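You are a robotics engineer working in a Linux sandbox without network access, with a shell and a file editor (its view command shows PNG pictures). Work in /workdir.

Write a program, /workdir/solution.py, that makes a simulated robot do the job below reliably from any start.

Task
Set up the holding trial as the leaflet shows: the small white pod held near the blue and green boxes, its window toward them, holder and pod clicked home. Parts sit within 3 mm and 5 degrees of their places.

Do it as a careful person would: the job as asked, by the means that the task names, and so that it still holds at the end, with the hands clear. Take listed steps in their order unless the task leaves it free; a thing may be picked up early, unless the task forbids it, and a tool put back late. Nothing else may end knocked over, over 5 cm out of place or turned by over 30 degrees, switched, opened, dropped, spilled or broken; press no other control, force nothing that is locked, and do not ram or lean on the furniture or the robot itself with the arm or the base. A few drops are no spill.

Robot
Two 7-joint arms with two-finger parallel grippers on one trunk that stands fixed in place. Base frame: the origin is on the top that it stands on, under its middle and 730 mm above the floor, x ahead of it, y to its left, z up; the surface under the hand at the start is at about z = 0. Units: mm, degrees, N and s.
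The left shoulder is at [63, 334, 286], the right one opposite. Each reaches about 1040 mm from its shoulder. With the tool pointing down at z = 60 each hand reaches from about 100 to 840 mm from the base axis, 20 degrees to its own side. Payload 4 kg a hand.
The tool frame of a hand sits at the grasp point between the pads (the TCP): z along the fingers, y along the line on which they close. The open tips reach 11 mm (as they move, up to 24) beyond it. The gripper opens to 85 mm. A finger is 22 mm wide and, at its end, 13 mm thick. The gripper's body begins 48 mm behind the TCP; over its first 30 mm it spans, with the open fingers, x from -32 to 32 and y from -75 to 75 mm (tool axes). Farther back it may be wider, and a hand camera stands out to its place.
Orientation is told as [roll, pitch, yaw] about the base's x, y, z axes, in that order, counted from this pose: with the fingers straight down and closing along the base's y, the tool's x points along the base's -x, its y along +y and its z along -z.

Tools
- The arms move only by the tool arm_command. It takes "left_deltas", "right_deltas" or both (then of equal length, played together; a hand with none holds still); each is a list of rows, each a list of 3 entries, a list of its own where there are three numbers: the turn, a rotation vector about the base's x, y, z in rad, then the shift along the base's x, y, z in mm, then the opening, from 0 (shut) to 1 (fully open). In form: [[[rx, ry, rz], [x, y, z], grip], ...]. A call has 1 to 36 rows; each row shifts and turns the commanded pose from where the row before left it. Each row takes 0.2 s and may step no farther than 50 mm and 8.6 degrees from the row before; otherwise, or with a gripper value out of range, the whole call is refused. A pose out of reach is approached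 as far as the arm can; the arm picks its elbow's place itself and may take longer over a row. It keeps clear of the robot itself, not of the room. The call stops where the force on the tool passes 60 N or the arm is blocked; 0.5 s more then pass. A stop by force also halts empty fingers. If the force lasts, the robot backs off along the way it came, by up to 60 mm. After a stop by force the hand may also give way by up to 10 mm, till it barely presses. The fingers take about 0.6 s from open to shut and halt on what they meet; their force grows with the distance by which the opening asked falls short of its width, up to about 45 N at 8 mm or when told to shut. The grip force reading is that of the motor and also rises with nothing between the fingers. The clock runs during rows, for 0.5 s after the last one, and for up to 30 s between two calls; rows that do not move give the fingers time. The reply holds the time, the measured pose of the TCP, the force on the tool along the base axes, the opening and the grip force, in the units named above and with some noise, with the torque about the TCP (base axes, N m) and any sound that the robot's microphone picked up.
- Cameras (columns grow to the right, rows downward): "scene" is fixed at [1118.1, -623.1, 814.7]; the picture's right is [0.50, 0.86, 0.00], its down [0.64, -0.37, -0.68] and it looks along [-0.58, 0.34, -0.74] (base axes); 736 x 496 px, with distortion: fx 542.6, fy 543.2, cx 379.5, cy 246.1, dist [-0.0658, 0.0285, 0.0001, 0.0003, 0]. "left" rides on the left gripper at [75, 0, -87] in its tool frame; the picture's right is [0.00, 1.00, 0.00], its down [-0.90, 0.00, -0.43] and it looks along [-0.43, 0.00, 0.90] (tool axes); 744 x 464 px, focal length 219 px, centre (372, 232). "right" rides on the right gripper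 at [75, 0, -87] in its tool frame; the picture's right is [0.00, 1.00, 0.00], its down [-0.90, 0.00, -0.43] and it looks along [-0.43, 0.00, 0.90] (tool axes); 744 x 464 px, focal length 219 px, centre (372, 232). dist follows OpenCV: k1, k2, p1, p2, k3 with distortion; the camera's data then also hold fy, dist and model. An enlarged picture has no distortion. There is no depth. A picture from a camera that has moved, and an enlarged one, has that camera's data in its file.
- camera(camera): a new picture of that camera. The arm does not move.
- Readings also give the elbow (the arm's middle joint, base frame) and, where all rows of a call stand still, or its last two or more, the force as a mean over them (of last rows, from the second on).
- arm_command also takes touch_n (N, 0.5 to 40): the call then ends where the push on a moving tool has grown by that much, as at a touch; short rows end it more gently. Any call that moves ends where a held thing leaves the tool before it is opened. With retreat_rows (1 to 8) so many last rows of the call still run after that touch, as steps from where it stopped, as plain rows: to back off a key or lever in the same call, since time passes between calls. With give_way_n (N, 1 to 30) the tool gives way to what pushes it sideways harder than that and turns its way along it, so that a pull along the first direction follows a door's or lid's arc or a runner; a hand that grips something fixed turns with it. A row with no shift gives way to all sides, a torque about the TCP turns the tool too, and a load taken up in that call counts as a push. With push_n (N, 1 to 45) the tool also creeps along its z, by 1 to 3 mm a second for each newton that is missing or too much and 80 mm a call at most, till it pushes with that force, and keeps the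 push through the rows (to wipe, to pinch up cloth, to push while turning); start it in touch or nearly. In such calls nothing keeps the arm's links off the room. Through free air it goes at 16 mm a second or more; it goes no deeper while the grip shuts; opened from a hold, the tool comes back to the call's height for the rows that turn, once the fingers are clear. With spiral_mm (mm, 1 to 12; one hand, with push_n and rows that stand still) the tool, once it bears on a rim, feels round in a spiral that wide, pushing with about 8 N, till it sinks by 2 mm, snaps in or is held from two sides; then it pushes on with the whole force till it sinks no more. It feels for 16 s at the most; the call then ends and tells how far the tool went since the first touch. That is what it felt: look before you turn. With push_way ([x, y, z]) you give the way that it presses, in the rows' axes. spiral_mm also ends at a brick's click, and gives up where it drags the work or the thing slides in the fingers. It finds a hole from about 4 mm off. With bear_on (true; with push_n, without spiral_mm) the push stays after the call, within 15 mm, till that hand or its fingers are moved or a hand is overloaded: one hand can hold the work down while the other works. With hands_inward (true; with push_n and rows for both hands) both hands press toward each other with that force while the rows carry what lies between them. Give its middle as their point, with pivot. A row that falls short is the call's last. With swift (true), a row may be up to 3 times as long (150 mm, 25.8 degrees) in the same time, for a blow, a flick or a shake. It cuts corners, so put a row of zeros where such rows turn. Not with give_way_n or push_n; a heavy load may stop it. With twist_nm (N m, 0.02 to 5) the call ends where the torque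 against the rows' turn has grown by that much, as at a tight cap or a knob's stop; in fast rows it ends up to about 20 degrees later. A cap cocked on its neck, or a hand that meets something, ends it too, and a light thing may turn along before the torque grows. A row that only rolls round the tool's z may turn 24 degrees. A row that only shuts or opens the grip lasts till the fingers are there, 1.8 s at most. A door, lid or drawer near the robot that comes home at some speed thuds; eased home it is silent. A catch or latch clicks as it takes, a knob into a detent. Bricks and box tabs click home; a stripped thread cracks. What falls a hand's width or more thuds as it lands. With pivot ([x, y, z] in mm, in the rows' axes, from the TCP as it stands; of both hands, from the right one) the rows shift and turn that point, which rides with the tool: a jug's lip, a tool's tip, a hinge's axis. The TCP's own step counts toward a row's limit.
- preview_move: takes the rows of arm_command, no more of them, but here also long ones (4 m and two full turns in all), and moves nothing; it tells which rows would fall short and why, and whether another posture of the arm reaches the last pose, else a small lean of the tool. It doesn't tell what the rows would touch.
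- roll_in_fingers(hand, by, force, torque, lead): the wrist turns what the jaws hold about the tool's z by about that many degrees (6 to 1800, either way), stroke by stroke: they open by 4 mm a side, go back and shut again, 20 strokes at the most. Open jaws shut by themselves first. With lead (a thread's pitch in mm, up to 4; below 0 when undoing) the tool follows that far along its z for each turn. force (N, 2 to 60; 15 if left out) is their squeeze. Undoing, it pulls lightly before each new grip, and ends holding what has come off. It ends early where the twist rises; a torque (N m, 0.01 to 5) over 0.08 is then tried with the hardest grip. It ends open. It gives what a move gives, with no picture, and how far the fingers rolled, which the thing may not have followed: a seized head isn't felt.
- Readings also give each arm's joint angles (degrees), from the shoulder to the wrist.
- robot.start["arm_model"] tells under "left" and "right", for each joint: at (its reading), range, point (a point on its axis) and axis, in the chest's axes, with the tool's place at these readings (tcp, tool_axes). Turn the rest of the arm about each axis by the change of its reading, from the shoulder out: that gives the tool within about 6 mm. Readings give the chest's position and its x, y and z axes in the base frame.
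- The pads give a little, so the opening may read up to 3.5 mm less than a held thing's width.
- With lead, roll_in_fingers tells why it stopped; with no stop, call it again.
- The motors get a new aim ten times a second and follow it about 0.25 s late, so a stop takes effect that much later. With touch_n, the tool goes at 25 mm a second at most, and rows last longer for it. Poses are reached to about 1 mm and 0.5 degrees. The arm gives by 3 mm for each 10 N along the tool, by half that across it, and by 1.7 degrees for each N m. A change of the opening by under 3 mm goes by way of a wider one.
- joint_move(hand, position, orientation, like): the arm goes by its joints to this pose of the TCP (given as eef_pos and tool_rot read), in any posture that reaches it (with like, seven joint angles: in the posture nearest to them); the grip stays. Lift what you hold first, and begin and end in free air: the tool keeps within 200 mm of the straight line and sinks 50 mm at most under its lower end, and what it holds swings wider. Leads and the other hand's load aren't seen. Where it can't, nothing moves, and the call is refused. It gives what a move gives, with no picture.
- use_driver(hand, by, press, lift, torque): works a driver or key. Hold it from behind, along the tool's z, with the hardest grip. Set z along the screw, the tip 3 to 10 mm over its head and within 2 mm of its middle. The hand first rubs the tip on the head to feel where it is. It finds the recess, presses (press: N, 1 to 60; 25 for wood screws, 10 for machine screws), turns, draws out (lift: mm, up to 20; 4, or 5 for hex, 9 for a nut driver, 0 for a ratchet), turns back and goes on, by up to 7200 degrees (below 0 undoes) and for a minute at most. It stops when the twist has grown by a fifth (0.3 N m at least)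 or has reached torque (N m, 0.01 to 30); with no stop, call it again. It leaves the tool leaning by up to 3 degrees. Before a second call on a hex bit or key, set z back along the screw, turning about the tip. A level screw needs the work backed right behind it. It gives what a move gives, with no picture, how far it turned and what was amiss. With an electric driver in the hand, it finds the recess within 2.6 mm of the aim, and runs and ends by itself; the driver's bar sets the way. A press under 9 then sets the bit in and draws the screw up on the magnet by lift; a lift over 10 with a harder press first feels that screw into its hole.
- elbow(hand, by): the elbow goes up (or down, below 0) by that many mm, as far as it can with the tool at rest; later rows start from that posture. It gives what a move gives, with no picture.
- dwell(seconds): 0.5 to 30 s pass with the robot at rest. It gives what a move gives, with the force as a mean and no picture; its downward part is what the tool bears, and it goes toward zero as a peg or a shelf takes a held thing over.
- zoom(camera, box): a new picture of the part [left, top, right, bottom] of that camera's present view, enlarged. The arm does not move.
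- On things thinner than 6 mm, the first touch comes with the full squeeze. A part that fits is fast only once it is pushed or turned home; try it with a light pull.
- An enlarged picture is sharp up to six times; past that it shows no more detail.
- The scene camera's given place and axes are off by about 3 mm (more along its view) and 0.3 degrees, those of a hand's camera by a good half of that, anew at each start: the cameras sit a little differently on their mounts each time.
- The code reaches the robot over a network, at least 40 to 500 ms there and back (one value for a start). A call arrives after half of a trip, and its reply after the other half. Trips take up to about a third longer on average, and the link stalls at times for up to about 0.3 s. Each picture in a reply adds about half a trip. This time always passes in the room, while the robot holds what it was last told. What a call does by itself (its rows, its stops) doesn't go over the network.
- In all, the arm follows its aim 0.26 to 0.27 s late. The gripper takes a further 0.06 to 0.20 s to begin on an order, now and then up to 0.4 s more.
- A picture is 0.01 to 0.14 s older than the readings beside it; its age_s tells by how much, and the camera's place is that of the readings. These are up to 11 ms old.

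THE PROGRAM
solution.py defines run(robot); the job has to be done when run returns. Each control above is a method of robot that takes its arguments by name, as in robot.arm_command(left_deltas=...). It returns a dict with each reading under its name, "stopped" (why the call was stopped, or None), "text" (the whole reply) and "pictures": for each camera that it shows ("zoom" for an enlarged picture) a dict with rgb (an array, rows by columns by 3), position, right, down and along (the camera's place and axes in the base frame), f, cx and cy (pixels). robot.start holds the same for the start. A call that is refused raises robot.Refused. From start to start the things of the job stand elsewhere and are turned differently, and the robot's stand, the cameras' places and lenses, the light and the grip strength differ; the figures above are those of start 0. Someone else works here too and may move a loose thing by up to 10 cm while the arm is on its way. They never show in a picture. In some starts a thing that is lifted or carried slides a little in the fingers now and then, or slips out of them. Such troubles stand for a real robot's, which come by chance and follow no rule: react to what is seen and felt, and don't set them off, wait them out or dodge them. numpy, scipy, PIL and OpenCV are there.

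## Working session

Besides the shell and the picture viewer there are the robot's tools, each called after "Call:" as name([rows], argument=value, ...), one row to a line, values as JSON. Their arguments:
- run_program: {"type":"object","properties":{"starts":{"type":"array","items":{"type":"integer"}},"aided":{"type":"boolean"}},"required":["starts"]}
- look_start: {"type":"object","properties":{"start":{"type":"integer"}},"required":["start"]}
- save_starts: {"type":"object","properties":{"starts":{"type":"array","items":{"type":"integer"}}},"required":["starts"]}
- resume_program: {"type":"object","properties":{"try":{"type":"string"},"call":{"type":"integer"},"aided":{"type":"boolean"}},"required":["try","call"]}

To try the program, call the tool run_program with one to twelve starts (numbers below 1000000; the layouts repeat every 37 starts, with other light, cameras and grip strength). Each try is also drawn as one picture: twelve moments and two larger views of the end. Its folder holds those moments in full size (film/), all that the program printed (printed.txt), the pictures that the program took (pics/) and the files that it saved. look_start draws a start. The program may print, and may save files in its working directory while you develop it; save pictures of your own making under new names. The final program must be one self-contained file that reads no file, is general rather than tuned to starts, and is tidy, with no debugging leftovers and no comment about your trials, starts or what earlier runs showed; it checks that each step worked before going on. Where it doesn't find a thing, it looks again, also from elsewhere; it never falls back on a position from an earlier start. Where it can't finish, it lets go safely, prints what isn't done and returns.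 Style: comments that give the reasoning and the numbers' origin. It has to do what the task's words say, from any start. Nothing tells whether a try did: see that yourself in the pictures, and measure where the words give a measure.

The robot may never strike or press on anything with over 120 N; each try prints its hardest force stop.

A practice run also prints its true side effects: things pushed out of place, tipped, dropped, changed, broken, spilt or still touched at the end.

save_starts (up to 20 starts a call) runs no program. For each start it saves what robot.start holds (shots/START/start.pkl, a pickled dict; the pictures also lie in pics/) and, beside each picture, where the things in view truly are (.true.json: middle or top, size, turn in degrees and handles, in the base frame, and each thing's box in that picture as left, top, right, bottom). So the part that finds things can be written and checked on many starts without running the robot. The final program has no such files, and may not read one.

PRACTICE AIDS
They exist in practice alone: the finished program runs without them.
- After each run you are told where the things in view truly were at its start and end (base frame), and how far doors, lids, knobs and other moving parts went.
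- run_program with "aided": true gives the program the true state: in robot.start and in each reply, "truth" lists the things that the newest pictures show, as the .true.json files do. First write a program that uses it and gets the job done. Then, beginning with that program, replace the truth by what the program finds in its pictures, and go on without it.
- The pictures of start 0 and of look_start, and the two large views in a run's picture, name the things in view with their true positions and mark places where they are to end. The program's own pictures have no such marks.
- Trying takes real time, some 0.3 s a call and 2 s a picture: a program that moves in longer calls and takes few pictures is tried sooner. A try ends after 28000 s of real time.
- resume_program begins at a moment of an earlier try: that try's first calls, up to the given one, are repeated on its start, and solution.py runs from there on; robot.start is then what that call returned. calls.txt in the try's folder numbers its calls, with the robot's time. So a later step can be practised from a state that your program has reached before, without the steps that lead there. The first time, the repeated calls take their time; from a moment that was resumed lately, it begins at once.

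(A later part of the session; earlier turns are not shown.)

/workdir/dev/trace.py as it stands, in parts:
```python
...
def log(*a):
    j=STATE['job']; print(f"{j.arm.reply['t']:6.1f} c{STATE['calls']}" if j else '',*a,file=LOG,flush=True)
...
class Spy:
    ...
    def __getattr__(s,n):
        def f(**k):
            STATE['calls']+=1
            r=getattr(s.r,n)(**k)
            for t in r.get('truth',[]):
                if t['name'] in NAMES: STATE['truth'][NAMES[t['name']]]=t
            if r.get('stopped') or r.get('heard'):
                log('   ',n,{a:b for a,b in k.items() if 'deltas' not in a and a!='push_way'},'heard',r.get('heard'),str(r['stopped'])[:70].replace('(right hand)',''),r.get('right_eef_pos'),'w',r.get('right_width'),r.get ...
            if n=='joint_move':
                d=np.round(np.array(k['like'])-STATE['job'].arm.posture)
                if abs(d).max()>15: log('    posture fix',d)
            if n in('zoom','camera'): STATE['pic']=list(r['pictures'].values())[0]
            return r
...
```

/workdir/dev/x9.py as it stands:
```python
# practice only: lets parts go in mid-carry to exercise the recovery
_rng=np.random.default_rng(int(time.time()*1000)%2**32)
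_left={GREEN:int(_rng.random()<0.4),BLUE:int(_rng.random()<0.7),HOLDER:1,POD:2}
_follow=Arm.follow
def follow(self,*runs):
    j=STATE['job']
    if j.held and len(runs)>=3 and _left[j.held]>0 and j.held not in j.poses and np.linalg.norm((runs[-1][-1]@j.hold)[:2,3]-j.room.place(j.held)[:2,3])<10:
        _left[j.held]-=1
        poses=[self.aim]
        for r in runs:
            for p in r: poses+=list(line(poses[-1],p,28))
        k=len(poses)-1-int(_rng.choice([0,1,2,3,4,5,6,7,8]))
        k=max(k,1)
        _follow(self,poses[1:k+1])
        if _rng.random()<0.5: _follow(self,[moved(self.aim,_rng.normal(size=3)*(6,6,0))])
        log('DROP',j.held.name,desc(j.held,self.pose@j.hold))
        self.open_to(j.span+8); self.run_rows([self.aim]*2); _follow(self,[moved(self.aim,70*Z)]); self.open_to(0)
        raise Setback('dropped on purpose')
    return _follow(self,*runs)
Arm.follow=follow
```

```bash
cd /workdir && python3 - <<'P'
p='dev/trace.py'; s=open(p).read()
s=s.replace("            if n=='joint_move':\n","            for key in r:\n                if 'out of reach' in key: log('    REACH',key[:10],str(r[key])[:120])\n            if n=='joint_move':\n")
open(p,'w').write(s)
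P
cp -r src src_034; ./build.sh dev/trace.py dev/x9.py; cat src/30_vision.py
```

```text
1979 solution.py
# ------------------------------------------------------------------------------ vision

FAINT = 0.06  # Contrast (log of brightness, over three channels) of an edge that half counts.
RANDOM = np.random.default_rng(0)

# Leeways: how far a pose is likely off, in degrees about and then mm along the thing's axes.
LOOSE = (10, 10, 10, 10, 10, 10)
SNUG = (0.6, 0.6, 1, 1, 1, 0.4)


def camera_pose(picture):
    """A camera's frame has x to the picture's right, y down it and z along the view."""
    axes = np.array([picture["right"], picture["down"], picture["along"]], float).T
    return frame(Rotation.from_matrix(axes).as_matrix(), picture["position"])


def white_of(rgb):
    """The table's colour: the bright end of the pixels that are close to grey."""
    pixels = rgb.reshape(-1, 3).astype(float)
    pixels = pixels[pixels.max(1) < 1.45 * pixels.min(1)]
    light = pixels.sum(1)
    return np.median(pixels[light >= np.percentile(light, 75)], axis=0)


def ramp(value, low, high):
    return np.clip((value - low) / (high - low), 0, 1)


class View:
    """A picture with its camera's pose. blinds: (pose, boxes) of the robot's parts in view."""

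    def __init__(self, picture, camera, white, blinds=()):
        self.camera, self.white, self.blinds = camera, white, list(blinds)
        self.f, self.centre = picture["f"], np.array([picture["cx"], picture["cy"]])
        self.rgb = np.ascontiguousarray(picture["rgb"])
        self.size = np.array(self.rgb.shape[1::-1])
        # In the logarithm a step counts by its ratio, in shade as in light.
        self.log = cv2.GaussianBlur(np.log(self.rgb.astype(np.float32) + 15), (0, 0), 0.7)
        self.maps = {}

    @property
    def eye(self):
        return self.camera[:3, 3]

    def local(self, points):
        return (points - self.eye) @ self.camera[:3, :3]

    def project(self, points):
        local = self.local(points)
        return local[..., :2] / np.maximum(local[..., 2:], 1e-3) * self.f + self.centre

    def scale(self, points):
        """Pixels to a millimetre at these points."""
        return self.f / np.maximum(self.local(points)[..., 2], 30)

    def sees(self, points, others):
        """Whether the points are in the picture and not behind the robot or the other things."""
        pixels = self.project(points)
        seen = ((pixels > 2) & (pixels < self.size - 2)).all(-1)
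        # Right beside another thing, an edge can't be told from that thing's own.
        others = [(pose, widened(boxes, 2.5)) for pose, boxes in others]
        seen[seen] = ~hidden(points[seen], self.eye, self.blinds + others)
        return seen

    def sees_on(self, shape, poses, points, others):
        """The same for points of a thing at each of its poses, where it may hide them itself."""
        eyes = apply(inverse(poses), self.eye)[..., None, :]
        points = np.broadcast_to(points, poses.shape[:-2] + points.shape)
        core = widened(shape.boxes, -1.5 * ROUNDING)  # Or the boxes would hide their own edges.
        return self.sees(apply(poses, points), others) & ~pierced(points, eyes, core)

    def sees_edges(self, shape, poses, points, ways, others):
        """The same for points on edges. One within 20 degrees of the sight line is a mere dot."""
        sight = unit(apply(inverse(poses), self.eye)[..., None, :] - points)
        return self.sees_on(shape, poses, points, others) & (abs((sight * ways).sum(-1)) < 0.94)

    def lookup(self, image, points, shifts=np.zeros((1, 3))):
        """The map's values at the points (all but the last axis), for each shift of them."""
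        local = self.local(points).astype(np.float32)
        shifts = (shifts @ self.camera[:3, :3]).astype(np.float32)
        x, y, z = (local[..., k, None] + shifts[:, k] for k in range(3))
        z = np.float32(self.f) / np.maximum(z, 1)
        u = np.clip(x * z + np.float32(self.centre[0]), 0, self.size[0] - 1).astype(np.int32)
        v = np.clip(y * z + np.float32(self.centre[1]), 0, self.size[1] - 1).astype(np.int32)
        return image.ravel().take(v * np.int32(self.size[0]) + u)

    def directions(self, blur):
        """Edges as complex numbers: size up to 1 by contrast, angle twice that of their normal.

        Doubling the angle makes an edge the same whichever of its sides is the brighter.
        """
        step = max(0, round(2 * np.log2(blur / 0.7)))
        if step not in self.maps:
            blur = 0.7 * 2 ** (step / 2)
            smooth = cv2.GaussianBlur(self.log, (0, 0), blur * 0.7)
            dv, du = np.gradient(smooth * np.float32(2.5 * blur), axis=(0, 1))
            slope = du + 1j * dv
            field = (slope ** 2).sum(2) / ((abs(slope) ** 2).sum(2) + FAINT ** 2)
            self.maps[step] = field.astype(np.complex64)
        return self.maps[step]

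    def colour(self, name):
        """How well each pixel shows the colour (0 to 1), with the table's colour as white."""
        if name not in self.maps:
            smooth = cv2.GaussianBlur(self.rgb.astype(np.float32), (0, 0), 0.8)
            r, g, b = np.moveaxis(smooth / self.white + 0.04, 2, 0)
            light = (r + g + b) / 3
            tint = np.maximum(np.maximum(r, g), b) / np.minimum(np.minimum(r, g), b)
            grey = ramp(tint, 1.6, 1.3)
            rules = {"green": lambda: ramp(g / np.maximum(r, b), 1.15, 1.35),
                     "blue": lambda: ramp(b / np.maximum(r, g), 1.25, 1.5),
                     "orange": lambda: ramp(r / np.maximum(g, b), 1.25, 1.55),
                     "yellow": lambda: ramp(np.minimum(r, g) / b, 1.3, 1.7) * ramp(r / g, 1.7, 1.4),
                     "black": lambda: ramp(light, 0.55, 0.35),
                     "dark": lambda: ramp(light, 0.8, 0.62) * grey,
                     "white": lambda: ramp(light, 0.4, 0.58) * grey,
                     "pale corner": self.pale_corners}
            self.maps[name] = rules[name]().astype(np.float32)
        return self.maps[name]

    def pale_corners(self):
        """Marks a white thing: by edges of several directions, or as lighter than all round."""
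        span = 14 * self.scale(self.eye * (1, 1, 0) + self.camera[:3, 2] * (1, 1, 0))
        field = self.directions(1.0)
        strength = ndimage.gaussian_filter(abs(field), span)
        one_way = abs(ndimage.gaussian_filter(field, span))
        near, white, far = (ndimage.gaussian_filter(self.colour("white"), span * share)
                            for share in (0.5, 1, 1.5))
        on_table = ramp(strength - one_way, 0.03, 0.4) * ramp(white, 0.45, 0.75)
        return np.maximum(on_table, ramp(near - far, 0.15, 0.6))

    def normals(self, points, ways):
        """Unit normals in the picture of edges through these points."""
        along = unit(self.project(points + 0.1 * ways) - self.project(points))
        return along[..., ::-1] * (-1, 1)

    def nearest_edges(self, points, ways, reach):
        """Seeks an edge across each given one, within reach (mm).

        Returns how far off it lies (mm), the way (base axes) in which the point must move
        to get there, and a weight by the contrast found.
        """
        pixels, normal = self.project(points), self.normals(points, ways)
        scale = self.scale(points)
        span = max(2, int(np.ceil(reach * np.median(scale))))
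        steps = np.arange(-span - 2, span + 3)
        profile = 0
        for aside in (-1.5, 0, 1.5):
            line = pixels + aside * normal[:, ::-1] * (-1, 1) - 0.5
            at = (line[:, None] + normal[:, None] * steps[:, None]).astype(np.float32)
            profile += cv2.remap(self.log, at, None, cv2.INTER_LINEAR,
                                 borderMode=cv2.BORDER_REPLICATE) / 3
        slope = np.linalg.norm(profile[:, 2:] - profile[:, :-2], axis=2)
        before, here, after = slope[:, :-2], slope[:, 1:-1], slope[:, 2:]
        steps = steps[2:-2]
        # A faint edge close by beats a strong one at the end of the reach.
        worth = here / (here + 2 * FAINT) * np.exp(-(steps / span) ** 2)
        worth *= (here >= before) & (here >= after)
        pick = np.arange(len(points)), worth.argmax(1)
        bend = np.minimum(before[pick] - 2 * here[pick] + after[pick], -1e-6)
        offset = steps[pick[1]] + np.clip((before[pick] - after[pick]) / (2 * bend), -0.5, 0.5)
        weight = (worth[pick] > 0) * here[pick] ** 2 / (here[pick] ** 2 + FAINT ** 2)
        depthward = -(normal * (pixels - self.centre)).sum(1) / self.f
        return offset / scale, np.c_[normal, depthward] @ self.camera[:3, :3].T, weight


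def tally(shape, poses, views, others, blur, shifts=np.zeros((1, 3)), dense=False):
    """Counts what the views show of the thing at each pose and each shift of it.

    Returns how many edge points are there within about blur (mm), how many should be,
    and the same two counts for the spots' colours.
    """
    points, ways = shape.dense if dense else shape.sparse
    edges, colours = np.zeros((2, len(poses), len(shifts)))
    edges_due, colours_due = np.zeros((2, len(poses), 1))
    placed, spots = apply(poses, points), apply(poses, shape.spots)
    placed_ways = ways @ np.swapaxes(poses[:, :3, :3], 1, 2)
    for view in views:
        seen = view.sees_edges(shape, poses, points, ways, others)
        if not seen.any():
            continue
        field = view.directions(blur * np.median(view.scale(placed[seen])))
        normal = view.normals(placed[seen], placed_ways[seen]) @ (1, -1j)
        found = view.lookup(field, placed[seen], shifts)
        found = (found * (normal[:, None] ** 2).astype(np.complex64)).real
        ends = np.cumsum(seen.sum(1))
        sums = np.vstack([np.zeros(len(shifts)), np.cumsum(np.maximum(found, -0.2), axis=0)])
        edges += sums[ends] - sums[ends - seen.sum(1)]
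        edges_due += seen.sum(1, keepdims=True)
        seen = view.sees_on(shape, poses, shape.spots, others)
        colours_due += seen.sum(1, keepdims=True)
        for name in set(shape.spot_colours):
            own = shape.spot_colours == name
            found = view.lookup(view.colour(name), spots[:, own], shifts)
            colours += (found * seen[:, own, None]).sum(1)
    return edges, edges_due, colours, colours_due


def shares(counts, points):
    """The share of the edges and the share of the colours that are there, from 0 to 1."""
    edges, edges_due, colours, colours_due = counts
    # The added terms hold down a pose at which next to nothing could be seen.
    return edges / (edges_due + 0.06 * len(points)), (colours + 0.25) / (colours_due + 0.5)


def rate(shape, poses, views, others, blur, shifts):
    return np.multiply(*shares(tally(shape, poses, views, others, blur, shifts), shape.sparse[0]))


class Fit:
    """A pose of a thing, and how well the views bear it out.

    match says whether the thing is there. evidence chooses between poses that look alike:
    each mm of edge counts for the pose if it is there and against it if not, a spot as 10 mm.
    """

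    def __init__(self, shape, pose, views, others):
        counts = np.ravel(tally(shape, pose[None], views, others, 0.4, dense=True))
        edges, edges_due, colours, colours_due = counts
        self.pose, self.in_view = pose, edges_due / len(shape.dense[0])
        self.edge_share, colour_share = shares(counts, shape.dense[0])
        self.match = self.edge_share * colour_share
        self.evidence = ((edges - 0.3 * edges_due) * shape.spacing
                         + (colours - 0.8 * colours_due) * 10)


def refine(shape, pose, views, others, reaches, leeway, mount=False):
    """Fits the pose to the nearest edges by least squares, with a reach that narrows.

    With mount, the camera's place on the hand is fitted too; the views are corrected and
    the correction is returned with the pose.
    """
    start, change = pose, np.zeros(12)
    spread = np.r_[np.radians(leeway[:3]), leeway[3:], np.radians([0.2] * 3), [1.5] * 3]
    cameras, free = [view.camera for view in views], 12 if mount else 6
    for reach in reaches:
        slopes, offsets, weights = [], [], []
        for view in views:
            seen = view.sees_edges(shape, pose, *shape.dense, others)
            if seen.sum() < 5:
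                continue
            own, ways = shape.dense[0][seen], shape.dense[1][seen]
            points = apply(pose, own)
            offset, way, weight = view.nearest_edges(points, ways @ pose[:3, :3].T, reach)
            by_thing, by_camera = way @ pose[:3, :3], -way @ view.camera[:3, :3]
            slopes.append(np.c_[np.cross(own - shape.middle, by_thing), by_thing,
                                np.cross(view.local(points), by_camera), by_camera])
            offsets.append(offset)
            # An edge is good to about 0.3 mm and half a pixel, and five neighbours err alike.
            weights.append(weight / (0.3 ** 2 + (0.5 / view.scale(points)) ** 2) / 5)
        if not slopes:
            break
        slope, offset, weight = (np.concatenate(v) for v in (slopes, offsets, weights))
        slope, prior, step = slope[:, :free], 1 / spread[:free] ** 2, np.zeros(free)
        for _ in range(4):
            trusted = slope.T * weight / (1 + ((offset - slope @ step) / (0.35 * reach)) ** 2)
            step = np.linalg.solve(trusted @ slope + np.diag(prior),
                                   trusted @ offset - prior * change[:free])
        change[:free] += step
        pose = start @ twisted(change[:6], shape.middle)
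        for view, camera in zip(views, cameras):
            view.camera = camera @ twisted(change[6:])
    return (pose, twisted(change[6:])) if mount else pose


def flat_grid(half_width, pitch):
    line = np.arange(-half_width, half_width + pitch / 2, pitch)
    return np.array([(x, y, 0) for x in line for y in line])


def sightings(shape, views, others, places, count):
    """Where among the places the views agree on the key colour, each with the floors there."""
    heights = apply(shape.resting(np.array(shape.rests)), shape.key_point)[:, 2]
    if shape is POD:  # Its sides may be dark with shade or with the window, but not its top.
        heights = np.append(heights, POD.bounds[1, 2])
    # The blur, 6 mm, covers the cameras' errors and peaks in the middle of a patch.
    images = [cv2.GaussianBlur(view.colour(shape.key_colour), (0, 0), 6 * view.f / view.eye[2])
              for view in views]
    best = np.zeros(len(places))
    for height in np.unique(np.round(heights, -1)):
        points, total, votes = places + height * Z, 0, 0
        for view, image in zip(views, images):
            seen = view.sees(points, others)
            total += seen * np.log(view.lookup(image, points)[:, 0] + 0.01)
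            votes += seen
        agreed = np.exp(total / np.maximum(votes, 1)) * np.minimum(votes / 2, 1) ** 2
        best = np.maximum(best, agreed)
    found = []
    for _ in range(count):
        if best.max(initial=0) < 0.03:
            break
        apart = np.linalg.norm((places - places[best.argmax()])[:, :2], axis=1)
        near = apart < 0.8 * min(shape.radius, 50)
        x, y, _ = np.average(places[near], axis=0, weights=best[near] ** 2)
        found += [(x, y, floor) for floor in np.unique(places[near, 2])]
        best[near] = 0
    return found


def ground(views, others, places, middle):
    """Which of the places, a square grid, are on the white table round the middle, and which
    are even: all white or all dark for 30 mm round."""
    places, white, votes = places.reshape(math.isqrt(len(places)), -1, 3), 0, 0
    for view in views:
        seen = view.sees(places, others)
        white += seen * view.lookup(view.colour("white"), places)[..., 0]
        votes += seen
    patches = ndimage.label(ndimage.minimum_filter(white > 0.7 * votes, 3))[0]
    near = patches[(np.linalg.norm(places - middle, axis=2) < 200) & (patches > 0)]
    light, dark = (ndimage.minimum_filter(test, 9)
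                   for test in (white >= 0.7 * votes, white <= 0.3 * votes))
    in_view = ndimage.uniform_filter(1.0 * (votes > 0), 9) > 0.6
    return np.isin(patches, near).ravel(), ((light | dark) & in_view).ravel()


def standing(shape, keys):
    """Poses to try: each way to rest, with the key point over a key (x, y and the floor)."""
    pitch = 4 if shape.radius < 200 else 7
    headings = np.linspace(0, 360, int(6.3 * shape.radius / (2.2 * pitch)), endpoint=False)
    rotations = np.array([turn(Z, headings) @ rest for rest in shape.rests]).reshape(-1, 3, 3)
    poses = [shape.resting(rotations, floor) for _, _, floor in keys]
    poses = [moved(at, (key - apply(at, shape.key_point)) * (1, 1, 0))
             for key, at in zip(keys, poses)]
    return np.reshape(poses, (-1, 4, 4)), flat_grid(5 * pitch, pitch), pitch


def leaning(shape, key):
    """Poses to try with the key point near a key: tipped on an edge, or turned anyhow."""
    tipped = [turn(Z, np.arange(0, 360, 10)) @ turn(axis, angle)
              for axis in (X, Y) for angle in range(0, 360, 10)]
    rotations = np.concatenate(tipped + [Rotation.random(1000, RANDOM).as_matrix()])
    shifts = np.concatenate([flat_grid(15, 5) + height * Z for height in range(-15, 16, 5)])
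    return frame(rotations, key - rotations @ shape.key_point), shifts, 5


def search(shape, views, others, trials, count=6, guesses=()):
    """Fits of the thing, the best first. trials: poses, a grid of shifts, and its pitch.

    The best count of the trials and the guesses are tipped at random, since a thing may lean,
    and fitted to the edges.
    """
    (poses, grid, pitch), rough = trials, []
    for first in range(0, len(poses), 150):
        batch = poses[first:first + 150]
        scores = rate(shape, batch, views, others, 0.55 * pitch, grid)
        rough += zip(scores.max(1), moved(batch, grid[scores.argmax(1)]))
    chosen = []
    for _, pose in sorted(rough, key=lambda entry: -entry[0]):
        if len(chosen) == count:
            break
        fresh = all(np.hypot(*shape.error(pose, other @ alike)) > 22
                    for other in chosen for alike in shape.alike)
        if fresh and fits_in(shape, pose, others, 8):
            chosen.append(pose)
    leeway = {LEAFLET: (1, 1, 1, 10, 10, 10), PLATE: (0.3, 0.3, 10, 10, 10, 1)}.get(shape, LOOSE)
    fits = []
    for pose in chosen + list(guesses):
        if shape in PARTS:
            pose = jiggle(shape, pose, views, others)
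        pose = refine(shape, pose, views, others, np.array([1.2, 0.8, 0.5]) * pitch, leeway)
        fits += variants(shape, pose, views, others, leeway)
    return sorted(fits, key=lambda fit: -fit.evidence)


def variants(shape, pose, views, others, leeway):
    """Fits close to the pose and to those that look like it, the best first."""
    poses = [refine(shape, variant, views, others, (3, 2, 1.2, 0.8), leeway)
             for variant in pose @ shape.alike]
    slack = 4 + 4 / max(view.scale(pose[:3, 3]) for view in views)  # 4 mm and 4 pixels.
    poses = [pose for pose in poses if fits_in(shape, pose, others, slack)]
    fits = [Fit(shape, pose, views, others) for pose in poses]
    return sorted(fits, key=lambda fit: -fit.evidence)


def fits_in(shape, pose, others, slack):
    """Whether the thing, give or take slack mm, is neither in the table nor in another thing."""
    return lowest(pose, shape.boxes) > -slack and all(
        gap(pose[None], shape.boxes, *solid)[0] > -slack for solid in others)


def jiggle(shape, pose, views, others):
    """The best of random poses round this one, in rounds that narrow."""
    for narrow, blur in ((1, 2.0), (0.6, 1.6), (0.35, 1.1)):
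        spread = narrow * np.r_[np.radians([8, 8, 5]), 3, 3, 4]  # Degrees about, mm along x, y, z.
        changes = np.vstack([np.zeros(6), RANDOM.normal(size=(149, 6)) * spread])
        poses = twisted(changes, apply(pose, shape.middle)) @ pose
        shifts = np.vstack([np.zeros(3), RANDOM.normal(size=(24, 3)) * spread[3:]])
        scores = rate(shape, poses, views, others, blur, shifts)
        best, shift = np.unravel_index(scores.argmax(), scores.shape)
        pose = moved(poses[best], shifts[shift])
    return pose


def doubt(slide):
    """One view can fit poses far apart, so one that is farther (mm + degrees) must fit better."""
    return 1 + np.minimum(slide / 90, 0.4)


def slides(shape, pose, tool, views, others):
    """The five likeliest poses of a held part. The flat pads let it slide and pivot only."""
    angles = np.arange(-36, 37, 3)
    pivots = np.outer(np.radians(angles), np.r_[tool[:3, 1], 0, 0, 0])
    poses = twisted(pivots, apply(pose, shape.middle)) @ pose
    shifts = flat_grid(24, 2) @ tool[:3, [0, 2, 1]].T
    scores = rate(shape, poses, views, others, 1.3, shifts)
    scores /= doubt(abs(angles)[:, None] + np.linalg.norm(shifts, axis=1))
    for _ in range(5):
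        pivot, shift = np.unravel_index(scores.argmax(), scores.shape)
        yield moved(poses[pivot], shifts[shift])
        apart = np.linalg.norm(shifts - shifts[shift], axis=1)
        scores[np.hypot((angles - angles[pivot])[:, None], apart) < 7] = 0
```

Call:
run_program(starts=[255,224,263,269,274,279,282,291,294,299], aided=true)

```text
start 255: the program ran to its end; ended at 5986 s after 1821 calls; force stops 0; side effects: ht pod on the floor; picture: runs/034_start255/film.png
truly, at the start (base frame, mm): green trial box middle [710.0, -387.0, 21.0], turned 116.0 degrees; blue trial box middle [792.0, -542.0, 31.0], turned -31.0 degrees; pod holder middle [383.0, -217.0, 27.0], turned -37.0 degrees; small white pod middle [411.0, -106.0, 33.0], turned 50.0 degrees; parts mat middle [342.0, -83.0, 2.0], turned 137.0 degrees; leaflet middle [357.0, -539.0, 133.0], turned 134.0 degrees; trial plate middle [520.0, -286.0, 17.0], turned 135.0 degrees
truly, at the end (base frame, mm): green trial box middle [545.0, -312.0, 30.0], turned 135.0 degrees; blue trial box middle [536.0, -304.0, 74.0], turned 135.0 degrees; pod holder middle [472.0, -240.0, 73.0], turned 135.0 degrees; small white pod middle [994.0, 53.0, -711.0], turned 89.0 degrees; trial plate middle [520.0, -286.0, 17.0], turned 135.0 degrees; parts mat middle [342.0, -83.0, 2.0], turned 137.0 degrees; leaflet middle [357.0, -539.0, 133.0], turned 134.0 degrees
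Setback: the part has slipped out of the fingers
Setback: dropped on purpose
Setback: the part has slipped out of the fingers
Setback: the part has slipped out of the fingers
Setback: the part has slipped out of the fingers
Setback: the part has slipped out of the fingers
Setback: the part has slipped out of the fingers
Setback: the part has slipped out of the fingers
Setback: the part has slipped out of the fingers
Setback: dropped on purpose
Dead end: the pod is not to be found
Dead end: the pod is not to be found
Dead end: the pod is not to be found
Not done: the pod was not seen home in the holder.

start 224: the program ran to its end; ended at 4462 s after 1393 calls; force stops 0; side effects: ht pod on the floor; picture: runs/034_start224/film.png
truly, at the start (base frame, mm): green trial box middle [842.0, -545.0, 21.0], turned 27.0 degrees; blue trial box middle [604.0, -674.0, 31.0], turned -153.0 degrees; pod holder middle [443.0, -444.0, 57.0], turned 107.0 degrees; small white pod middle [631.0, -222.0, 30.0], turned 128.0 degrees; leaflet middle [342.0, -562.0, 133.0], turned 135.0 degrees; parts mat middle [445.0, -233.0, 2.0], turned 135.0 degrees; trial plate middle [626.0, -393.0, 17.0], turned 135.0 degrees
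truly, at the end (base frame, mm): green trial box middle [651.0, -419.0, 30.0], turned 135.0 degrees; blue trial box middle [643.0, -410.0, 74.0], turned 135.0 degrees; pod holder middle [579.0, -346.0, 73.0], turned 135.0 degrees; small white pod middle [884.0, -111.0, -711.0], turned 125.0 degrees; trial plate middle [626.0, -393.0, 17.0], turned 135.0 degrees; leaflet middle [342.0, -562.0, 133.0], turned 135.0 degrees; parts mat middle [445.0, -233.0, 2.0], turned 135.0 degrees
Setback: the green box is not squarely between the fingers
Setback: dropped on purpose
Setback: dropped on purpose
Setback: dropped on purpose
Setback: dropped on purpose
Dead end: the pod is not to be found
Dead end: the pod is not to be found
Dead end: the pod is not to be found
Not done: the pod was not seen home in the holder.

start 263: the program ran to its end; ended at 1287 s after 581 calls; force stops 0; side effects: none; picture: runs/034_start263/film.png
truly, at the start (base frame, mm): green trial box middle [795.0, -460.0, 21.0], turned 137.0 degrees; blue trial box middle [563.0, -480.0, 31.0], turned 37.0 degrees; pod holder middle [324.0, -211.0, 61.0], turned -151.0 degrees; small white pod middle [638.0, -239.0, 30.0], turned 173.0 degrees; parts mat middle [362.0, -212.0, 2.0], turned 143.0 degrees; leaflet middle [313.0, -556.0, 133.0], turned 136.0 degrees; trial plate middle [590.0, -357.0, 17.0], turned 135.0 degrees
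truly, at the end (base frame, mm): green trial box middle [616.0, -383.0, 30.0], turned 135.0 degrees; blue trial box middle [608.0, -374.0, 74.0], turned 135.0 degrees; pod holder middle [543.0, -310.0, 73.0], turned 135.0 degrees; small white pod middle [543.0, -311.0, 122.0], turned 135.0 degrees; trial plate middle [590.0, -357.0, 17.0], turned 135.0 degrees; leaflet middle [313.0, -556.0, 133.0], turned 136.0 degrees; parts mat middle [362.0, -212.0, 2.0], turned 143.0 degrees
Setback: dropped on purpose
Setback: dropped on purpose
Setback: dropped on purpose
Setback: dropped on purpose

start 269: the program ran to its end; ended at 4388 s after 1371 calls; force stops 0; side effects: ht pod on the floor; picture: runs/034_start269/film.png
truly, at the start (base frame, mm): green trial box middle [816.0, -534.0, 21.0], turned 163.0 degrees; blue trial box middle [610.0, -612.0, 31.0], turned 105.0 degrees; pod holder middle [462.0, -223.0, 61.0], turned -92.0 degrees; small white pod middle [619.0, -216.0, 30.0], turned -144.0 degrees; leaflet middle [330.0, -500.0, 133.0], turned 144.0 degrees; parts mat middle [453.0, -194.0, 2.0], turned 122.0 degrees; trial plate middle [590.0, -357.0, 17.0], turned 135.0 degrees
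truly, at the end (base frame, mm): green trial box middle [616.0, -382.0, 30.0], turned 135.0 degrees; blue trial box middle [608.0, -374.0, 74.0], turned 135.0 degrees; pod holder middle [543.0, -310.0, 73.0], turned 135.0 degrees; small white pod middle [686.0, -187.0, -711.0], turned -100.0 degrees; parts mat middle [453.0, -194.0, 2.0], turned 122.0 degrees; trial plate middle [590.0, -357.0, 17.0], turned 135.0 degrees; leaflet middle [330.0, -500.0, 133.0], turned 144.0 degrees
Setback: dropped on purpose
Setback: dropped on purpose
Setback: dropped on purpose
Setback: dropped on purpose
Setback: dropped on purpose
Dead end: the pod is not to be found
Dead end: the pod is not to be found
Dead end: the pod is not to be found
Not done: the pod was not seen home in the holder.

start 274: the program ran to its end; ended at 1361 s after 663 calls; force stops 0; side effects: none; picture: runs/034_start274/film.png
truly, at the start (base frame, mm): green trial box middle [770.0, -400.0, 21.0], turned -51.0 degrees; blue trial box middle [724.0, -536.0, 31.0], turned 129.0 degrees; pod holder middle [275.0, -283.0, 57.0], turned 127.0 degrees; small white pod middle [367.0, -59.0, 34.0], turned 58.0 degrees; leaflet middle [416.0, -498.0, 133.0], turned 135.0 degrees; parts mat middle [363.0, -124.0, 2.0], turned 124.0 degrees; trial plate middle [520.0, -286.0, 17.0], turned 135.0 degrees
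truly, at the end (base frame, mm): green trial box middle [545.0, -312.0, 30.0], turned 135.0 degrees; blue trial box middle [537.0, -304.0, 74.0], turned 135.0 degrees; pod holder middle [473.0, -238.0, 73.0], turned 135.0 degrees; small white pod middle [473.0, -238.0, 123.0], turned 135.0 degrees; parts mat middle [363.0, -124.0, 2.0], turned 124.0 degrees; trial plate middle [520.0, -286.0, 17.0], turned 135.0 degrees; leaflet middle [416.0, -499.0, 133.0], turned 135.0 degrees
Setback: dropped on purpose
Setback: dropped on purpose
Setback: dropped on purpose
Setback: dropped on purpose
Setback: dropped on purpose

start 279: the program ran to its end; ended at 1149 s after 637 calls; force stops 0; side effects: none; picture: runs/034_start279/film.png
truly, at the start (base frame, mm): green trial box middle [781.0, -423.0, 21.0], turned -159.0 degrees; blue trial box middle [698.0, -535.0, 31.0], turned -8.0 degrees; pod holder middle [208.0, -295.0, 57.0], turned 151.0 degrees; small white pod middle [371.0, -101.0, 34.0], turned 60.0 degrees; leaflet middle [332.0, -542.0, 133.0], turned 131.0 degrees; parts mat middle [338.0, -86.0, 2.0], turned 97.0 degrees; trial plate middle [520.0, -286.0, 17.0], turned 135.0 degrees
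truly, at the end (base frame, mm): green trial box middle [546.0, -312.0, 30.0], turned 135.0 degrees; blue trial box middle [538.0, -304.0, 74.0], turned -45.0 degrees; pod holder middle [473.0, -239.0, 73.0], turned 135.0 degrees; small white pod middle [280.0, -289.0, 19.0], turned -33.0 degrees; trial plate middle [520.0, -286.0, 17.0], turned 135.0 degrees; leaflet middle [332.0, -542.0, 133.0], turned 131.0 degrees; parts mat middle [338.0, -86.0, 2.0], turned 97.0 degrees
Setback: the part has slipped out of the fingers
Setback: dropped on purpose
Setback: dropped on purpose
Setback: dropped on purpose
Setback: dropped on purpose
Setback: the hand can't get up for an overview
Setback: the hand can't get up for an overview
Setback: the hand can't get up for an overview
Setback: the hand can't get up for an overview
Setback: the hand can't get up for an overview
Setback: the hand can't get up for an overview
Setback: the hand can't get up for an overview
Setback: the hand can't get up for an overview
Setback: the hand can't get up for an overview
Setback: the hand can't get up for an overview
Setback: the hand can't get up for an overview
Setback: the hand can't get up for an overview
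Setback: the hand can't get up for an overview
Setback: the hand can't get up for an overview
Setback: the hand can't get up for an overview
Not done: the blue box was not seen home in the green box.
Not done: the holder was not seen home in the plate.
Not done: the pod was not seen home in the holder.

start 282: the program ran to its end; ended at 1628 s after 631 calls; force stops 0; side effects: none; picture: runs/034_start282/film.png
truly, at the start (base frame, mm): green trial box middle [730.0, -456.0, 21.0], turned -81.0 degrees; blue trial box middle [819.0, -553.0, 31.0], turned -91.0 degrees; pod holder middle [303.0, -198.0, 61.0], turned -120.0 degrees; small white pod middle [504.0, -112.0, 30.0], turned -43.0 degrees; leaflet middle [456.0, -537.0, 133.0], turned 136.0 degrees; trial plate middle [555.0, -322.0, 17.0], turned 135.0 degrees; parts mat middle [309.0, -176.0, 2.0], turned 112.0 degrees
truly, at the end (base frame, mm): green trial box middle [581.0, -347.0, 30.0], turned 135.0 degrees; blue trial box middle [573.0, -339.0, 74.0], turned -45.0 degrees; pod holder middle [508.0, -276.0, 73.0], turned 135.0 degrees; small white pod middle [509.0, -277.0, 123.0], turned 135.0 degrees; trial plate middle [555.0, -322.0, 17.0], turned 135.0 degrees; leaflet middle [456.0, -537.0, 133.0], turned 136.0 degrees; parts mat middle [309.0, -176.0, 2.0], turned 112.0 degrees
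Setback: dropped on purpose
Setback: dropped on purpose
Setback: dropped on purpose
Setback: dropped on purpose

start 291: the program ran to its end; ended at 2095 s after 862 calls; force stops 0; side effects: none; picture: runs/034_start291/film.png
truly, at the start (base frame, mm): green trial box middle [677.0, -512.0, 21.0], turned -52.0 degrees; blue trial box middle [440.0, -437.0, 31.0], turned -42.0 degrees; pod holder middle [192.0, -240.0, 61.0], turned 170.0 degrees; small white pod middle [284.0, 14.0, 30.0], turned -107.0 degrees; leaflet middle [326.0, -545.0, 133.0], turned 136.0 degrees; parts mat middle [283.0, -181.0, 2.0], turned 132.0 degrees; trial plate middle [520.0, -286.0, 17.0], turned 135.0 degrees
truly, at the end (base frame, mm): green trial box middle [545.0, -312.0, 30.0], turned 135.0 degrees; blue trial box middle [537.0, -304.0, 74.0], turned 135.0 degrees; pod holder middle [473.0, -240.0, 73.0], turned 135.0 degrees; small white pod middle [473.0, -241.0, 122.0], turned 135.0 degrees; trial plate middle [520.0, -286.0, 17.0], turned 135.0 degrees; leaflet middle [326.0, -545.0, 133.0], turned 136.0 degrees; parts mat middle [283.0, -181.0, 2.0], turned 132.0 degrees
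Setback: dropped on purpose
Setback: dropped on purpose
Setback: the part has slipped out of the fingers
Setback: dropped on purpose
Setback: dropped on purpose
Dead end: the holder is not to be found
Dead end: the holder is not to be found

start 294: the program ran to its end; ended at 1240 s after 593 calls; force stops 0; side effects: none; picture: runs/034_start294/film.png
truly, at the start (base frame, mm): green trial box middle [628.0, -221.0, 21.0], turned 136.0 degrees; blue trial box middle [712.0, -501.0, 31.0], turned 29.0 degrees; pod holder middle [447.0, -271.0, 61.0], turned 163.0 degrees; small white pod middle [414.0, -78.0, 30.0], turned -165.0 degrees; leaflet middle [441.0, -602.0, 133.0], turned 151.0 degrees; parts mat middle [457.0, -183.0, 2.0], turned 136.0 degrees; trial plate middle [590.0, -357.0, 17.0], turned 135.0 degrees
truly, at the end (base frame, mm): green trial box middle [616.0, -383.0, 30.0], turned 135.0 degrees; blue trial box middle [607.0, -374.0, 74.0], turned -45.0 degrees; pod holder middle [544.0, -310.0, 73.0], turned 135.0 degrees; small white pod middle [544.0, -310.0, 122.0], turned 135.0 degrees; leaflet middle [441.0, -602.0, 133.0], turned 151.0 degrees; trial plate middle [590.0, -357.0, 17.0], turned 135.0 degrees; parts mat middle [457.0, -183.0, 2.0], turned 136.0 degrees
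Setback: dropped on purpose
Setback: dropped on purpose
Setback: dropped on purpose
Setback: dropped on purpose

start 299: the program ran to its end; ended at 1576 s after 610 calls; force stops 0; side effects: none; picture: runs/034_start299/film.png
truly, at the start (base frame, mm): green trial box middle [716.0, -490.0, 21.0], turned 24.0 degrees; blue trial box middle [633.0, -598.0, 31.0], turned -29.0 degrees; pod holder middle [392.0, -352.0, 57.0], turned 128.0 degrees; small white pod middle [465.0, -226.0, 14.0], turned -114.0 degrees; leaflet middle [338.0, -558.0, 133.0], turned 138.0 degrees; parts mat middle [381.0, -189.0, 2.0], turned 138.0 degrees; trial plate middle [590.0, -357.0, 17.0], turned 135.0 degrees
truly, at the end (base frame, mm): green trial box middle [616.0, -382.0, 30.0], turned 135.0 degrees; blue trial box middle [608.0, -374.0, 74.0], turned -45.0 degrees; pod holder middle [544.0, -310.0, 73.0], turned 135.0 degrees; small white pod middle [544.0, -311.0, 122.0], turned 135.0 degrees; trial plate middle [590.0, -357.0, 17.0], turned 135.0 degrees; parts mat middle [381.0, -189.0, 2.0], turned 138.0 degrees; leaflet middle [338.0, -558.0, 133.0], turned 138.0 degrees
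Setback: dropped on purpose
Setback: dropped on purpose
Setback: the part has slipped out of the fingers
Setback: dropped on purpose
```

```bash
cd /workdir && grep -n -v "press aim" runs/034_start279/log.txt | awk '/DROP pod/{c++} c>=1' | cut -c1-260 | head -60
```

```text
147: 836.4 c426 DROP pod (449.5,-205.0,179.8) y117.1 t0.3
148: 836.4 c427     arm_command {} heard thud None [453.8, -213.4, 201.0] w 45.7 
149: 841.3 c430 !! SETBACK in carry : dropped on purpose
150: 847.0 c433 overview (0,)
151: 853.2 c436     REACH right hand row 1
152: 854.1 c437     posture fix [-12.   0. -16.  -1.   4.  -2.  -4.]
153: 861.3 c442     REACH right hand row 1
154: 875.6 c449     REACH right hand row 1
155: 883.4 c455     REACH right hand row 1
156: 886.9 c458   search pod v[70, 71, 72, 73] m0.63 e877 iv2.6 (411.5,-175.0,13.6) y117.8 t87.8 T(412, -176, 14) y135 t90 rival m0.56 e617  86s
157: 886.9 c458 STEP blue box
158: 923.4 c461     REACH right hand row 1
159: 924.3 c462     posture fix [-21.  -1. -28.  -1.  15.  -3. -14.]
160: 933.8 c467     REACH right hand row 1
161: 935.0 c468     posture fix [  7.  -1.  19.   0. -13.   1.   8.]
162: 937.8 c470 STEP holder
163: 943.0 c473     REACH right hand row 1
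164: 954.3 c479     REACH right hand row 1
165: 955.2 c480     posture fix [-16.  -0. -19.  -1.   4.  -4.  -5.]
166: 958.0 c482 STEP pod
167: 975.2 c491     REACH right hand row 1
168: 976.5 c492     posture fix [ 13.  -2.  20.   1. -10.  -2.  10.]
169: 979.2 c494   search pod v[78, 79] m0.68 e495 iv1.5 (412.3,-175.6,13.9) y6.4 t90.3 T(412, -176, 14) y135 t90 rival m0.44 e266  13s
170: 979.2 c494   transfer w38 tilt 40->51 tip [-6.  0. 34.] to (473.9,-240.4,122.4) y135.0 t0.7 q [[57, 46, 0, 121, 63, 45, 18], [-9, 57, 0, 69, -27, 99, 151]] 2s
171: 992.3 c500   confirm pod v80 m0.75 iv0.70 moved [0.5 0.6] (412.6,-175.6,14.3) y48.0 t90.0 T(412, -176, 14) y135 t90
172:1001.6 c506   hold v81 m0.68 change [ 0.2  0.1 -0.1] [ 0.1 -0.3 -0.1] (412.6,-177.3,44.6) y-38.7 t90.3 T(412, -177, 44) y-47 t90 3s
173:1010.8 c508 DROP pod (483.1,-246.9,192.4) y135.6 t4.1
174:1015.5 c512 !! SETBACK in carry : dropped on purpose
175:1021.6 c515 overview (0,)
176:1022.6 c516     SHORT [-6.6  1.9 -6.4] [ 529. -290.  316.] [-26.   57.5 -48.8  43.4  -1.9 117.6 115.9] 2 ] right_elbow: [374.5, -491.7, 514.6] right joints allow a turn about the tool's z of: [290.0, -70.0] chest position: [0.1, -0.1, 285.7] chest axes: [[
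177:1023.7 c517 !! SETBACK in travel : something holds the hand back
178:1024.7 c518     SHORT [-6.6  1.9 -6.4] [ 529. -290.  316.] [-26.   57.5 -48.8  43.4  -1.9 117.6 115.9] 2 ] right_elbow: [374.5, -491.7, 514.6] right joints allow a turn about the tool's z of: [290.0, -70.0] chest position: [0.1, -0.1, 285.7] chest axes: [[
179:1025.8 c519 !! SETBACK in travel : something holds the hand back
180:1026.8 c520     SHORT [-6.6  1.9 -6.4] [ 529. -290.  316.] [-26.   57.5 -48.8  43.4  -1.9 117.6 115.9] 2 ] right_elbow: [374.5, -491.7, 514.6] right joints allow a turn about the tool's z of: [290.0, -70.0] chest position: [0.1, -0.1, 285.7] chest axes: [[
181:1027.8 c521 !! SETBACK in travel : something holds the hand back
182:1028.9 c522     SHORT [-6.6  1.9 -6.4] [ 529. -290.  316.] [-26.   57.5 -48.8  43.4  -1.9 117.6 115.9] 2 ] right_elbow: [374.5, -491.7, 514.6] right joints allow a turn about the tool's z of: [290.0, -70.0] chest position: [0.1, -0.1, 285.7] chest axes: [[
183:1029.9 c523 !! SETBACK in travel : something holds the hand back
184:1029.9 c523 !! SETBACK in overview : the hand can't get up for an overview
185:1029.9 c523 overview (0,)
186:1031.0 c524     SHORT [-6.6  1.9 -6.4] [ 529. -290.  316.] [-26.   57.5 -48.8  43.4  -1.9 117.6 115.9] 2 ] right_elbow: [374.5, -491.7, 514.6] right joints allow a turn about the tool's z of: [290.0, -70.0] chest position: [0.1, -0.1, 285.7] chest axes: [[
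187:1032.0 c525 !! SETBACK in travel : something holds the hand back
188:1033.1 c526     SHORT [-6.6  1.9 -6.4] [ 529. -290.  316.] [-26.   57.5 -48.8  43.4  -1.9 117.6 115.9] 2 ] right_elbow: [374.5, -491.7, 514.6] right joints allow a turn about the tool's z of: [290.0, -70.0] chest position: [0.1, -0.1, 285.7] chest axes: [[
189:1034.1 c527 !! SETBACK in travel : something holds the hand back
190:1035.2 c528     SHORT [-6.6  1.9 -6.4] [ 529. -290.  316.] [-26.   57.5 -48.8  43.4  -1.9 117.6 115.9] 2 ] right_elbow: [374.5, -491.7, 514.6] right joints allow a turn about the tool's z of: [290.0, -70.0] chest position: [0.1, -0.1, 285.7] chest axes: [[
191:1036.3 c529 !! SETBACK in travel : something holds the hand back
192:1037.3 c530     SHORT [-6.6  1.9 -6.4] [ 529. -290.  316.] [-26.   57.5 -48.8  43.4  -1.9 117.6 115.9] 2 ] right_elbow: [374.5, -491.7, 514.6] right joints allow a turn about the tool's z of: [290.0, -70.0] chest position: [0.1, -0.1, 285.7] chest axes: [[
193:1038.4 c531 !! SETBACK in travel : something holds the hand back
194:1038.4 c531 !! SETBACK in overview : the hand can't get up for an overview
195:1038.4 c531 overview (0,)
196:1039.4 c532     SHORT [-6.6  1.9 -6.4] [ 529. -290.  316.] [-26.   57.5 -48.8  43.4  -1.9 117.6 115.9] 2 ] right_elbow: [374.5, -491.7, 514.6] right joints allow a turn about the tool's z of: [290.0, -70.0] chest position: [0.1, -0.1, 285.7] chest axes: [[
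197:1040.5 c533 !! SETBACK in travel : something holds the hand back
198:1041.5 c534     SHORT [-6.6  1.9 -6.4] [ 529. -290.  316.] [-26.   57.5 -48.8  43.4  -1.9 117.6 115.9] 2 ] right_elbow: [374.5, -491.7, 514.6] right joints allow a turn about the tool's z of: [290.0, -70.0] chest position: [0.1, -0.1, 285.7] chest axes: [[
199:1042.5 c535 !! SETBACK in travel : something holds the hand back
200:1043.6 c536     SHORT [-6.6  1.9 -6.4] [ 529. -290.  316.] [-26.   57.5 -48.8  43.4  -1.9 117.6 115.9] 2 ] right_elbow: [374.5, -491.7, 514.6] right joints allow a turn about the tool's z of: [290.0, -70.0] chest position: [0.1, -0.1, 285.7] chest axes: [[
201:1044.7 c537 !! SETBACK in travel : something holds the hand back
202:1045.7 c538     SHORT [-6.6  1.9 -6.4] [ 529. -290.  316.] [-26.   57.5 -48.8  43.4  -1.9 117.6 115.9] 2 ] right_elbow: [374.5, -491.7, 514.6] right joints allow a turn about the tool's z of: [290.0, -70.0] chest position: [0.1, -0.1, 285.7] chest axes: [[
203:1046.7 c539 !! SETBACK in travel : something holds the hand back
204:1046.7 c539 !! SETBACK in overview : the hand can't get up for an overview
205:1046.7 c539 overview (0,)
206:1047.8 c540     SHORT [-6.6  1.9 -6.4] [ 529. -290.  316.] [-26.   57.5 -48.8  43.4  -1.9 117.6 115.9] 2 ] right_elbow: [374.5, -491.7, 514.6] right joints allow a turn about the tool's z of: [290.0, -70.0] chest position: [0.1, -0.1, 285.7] chest axes: [[
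```

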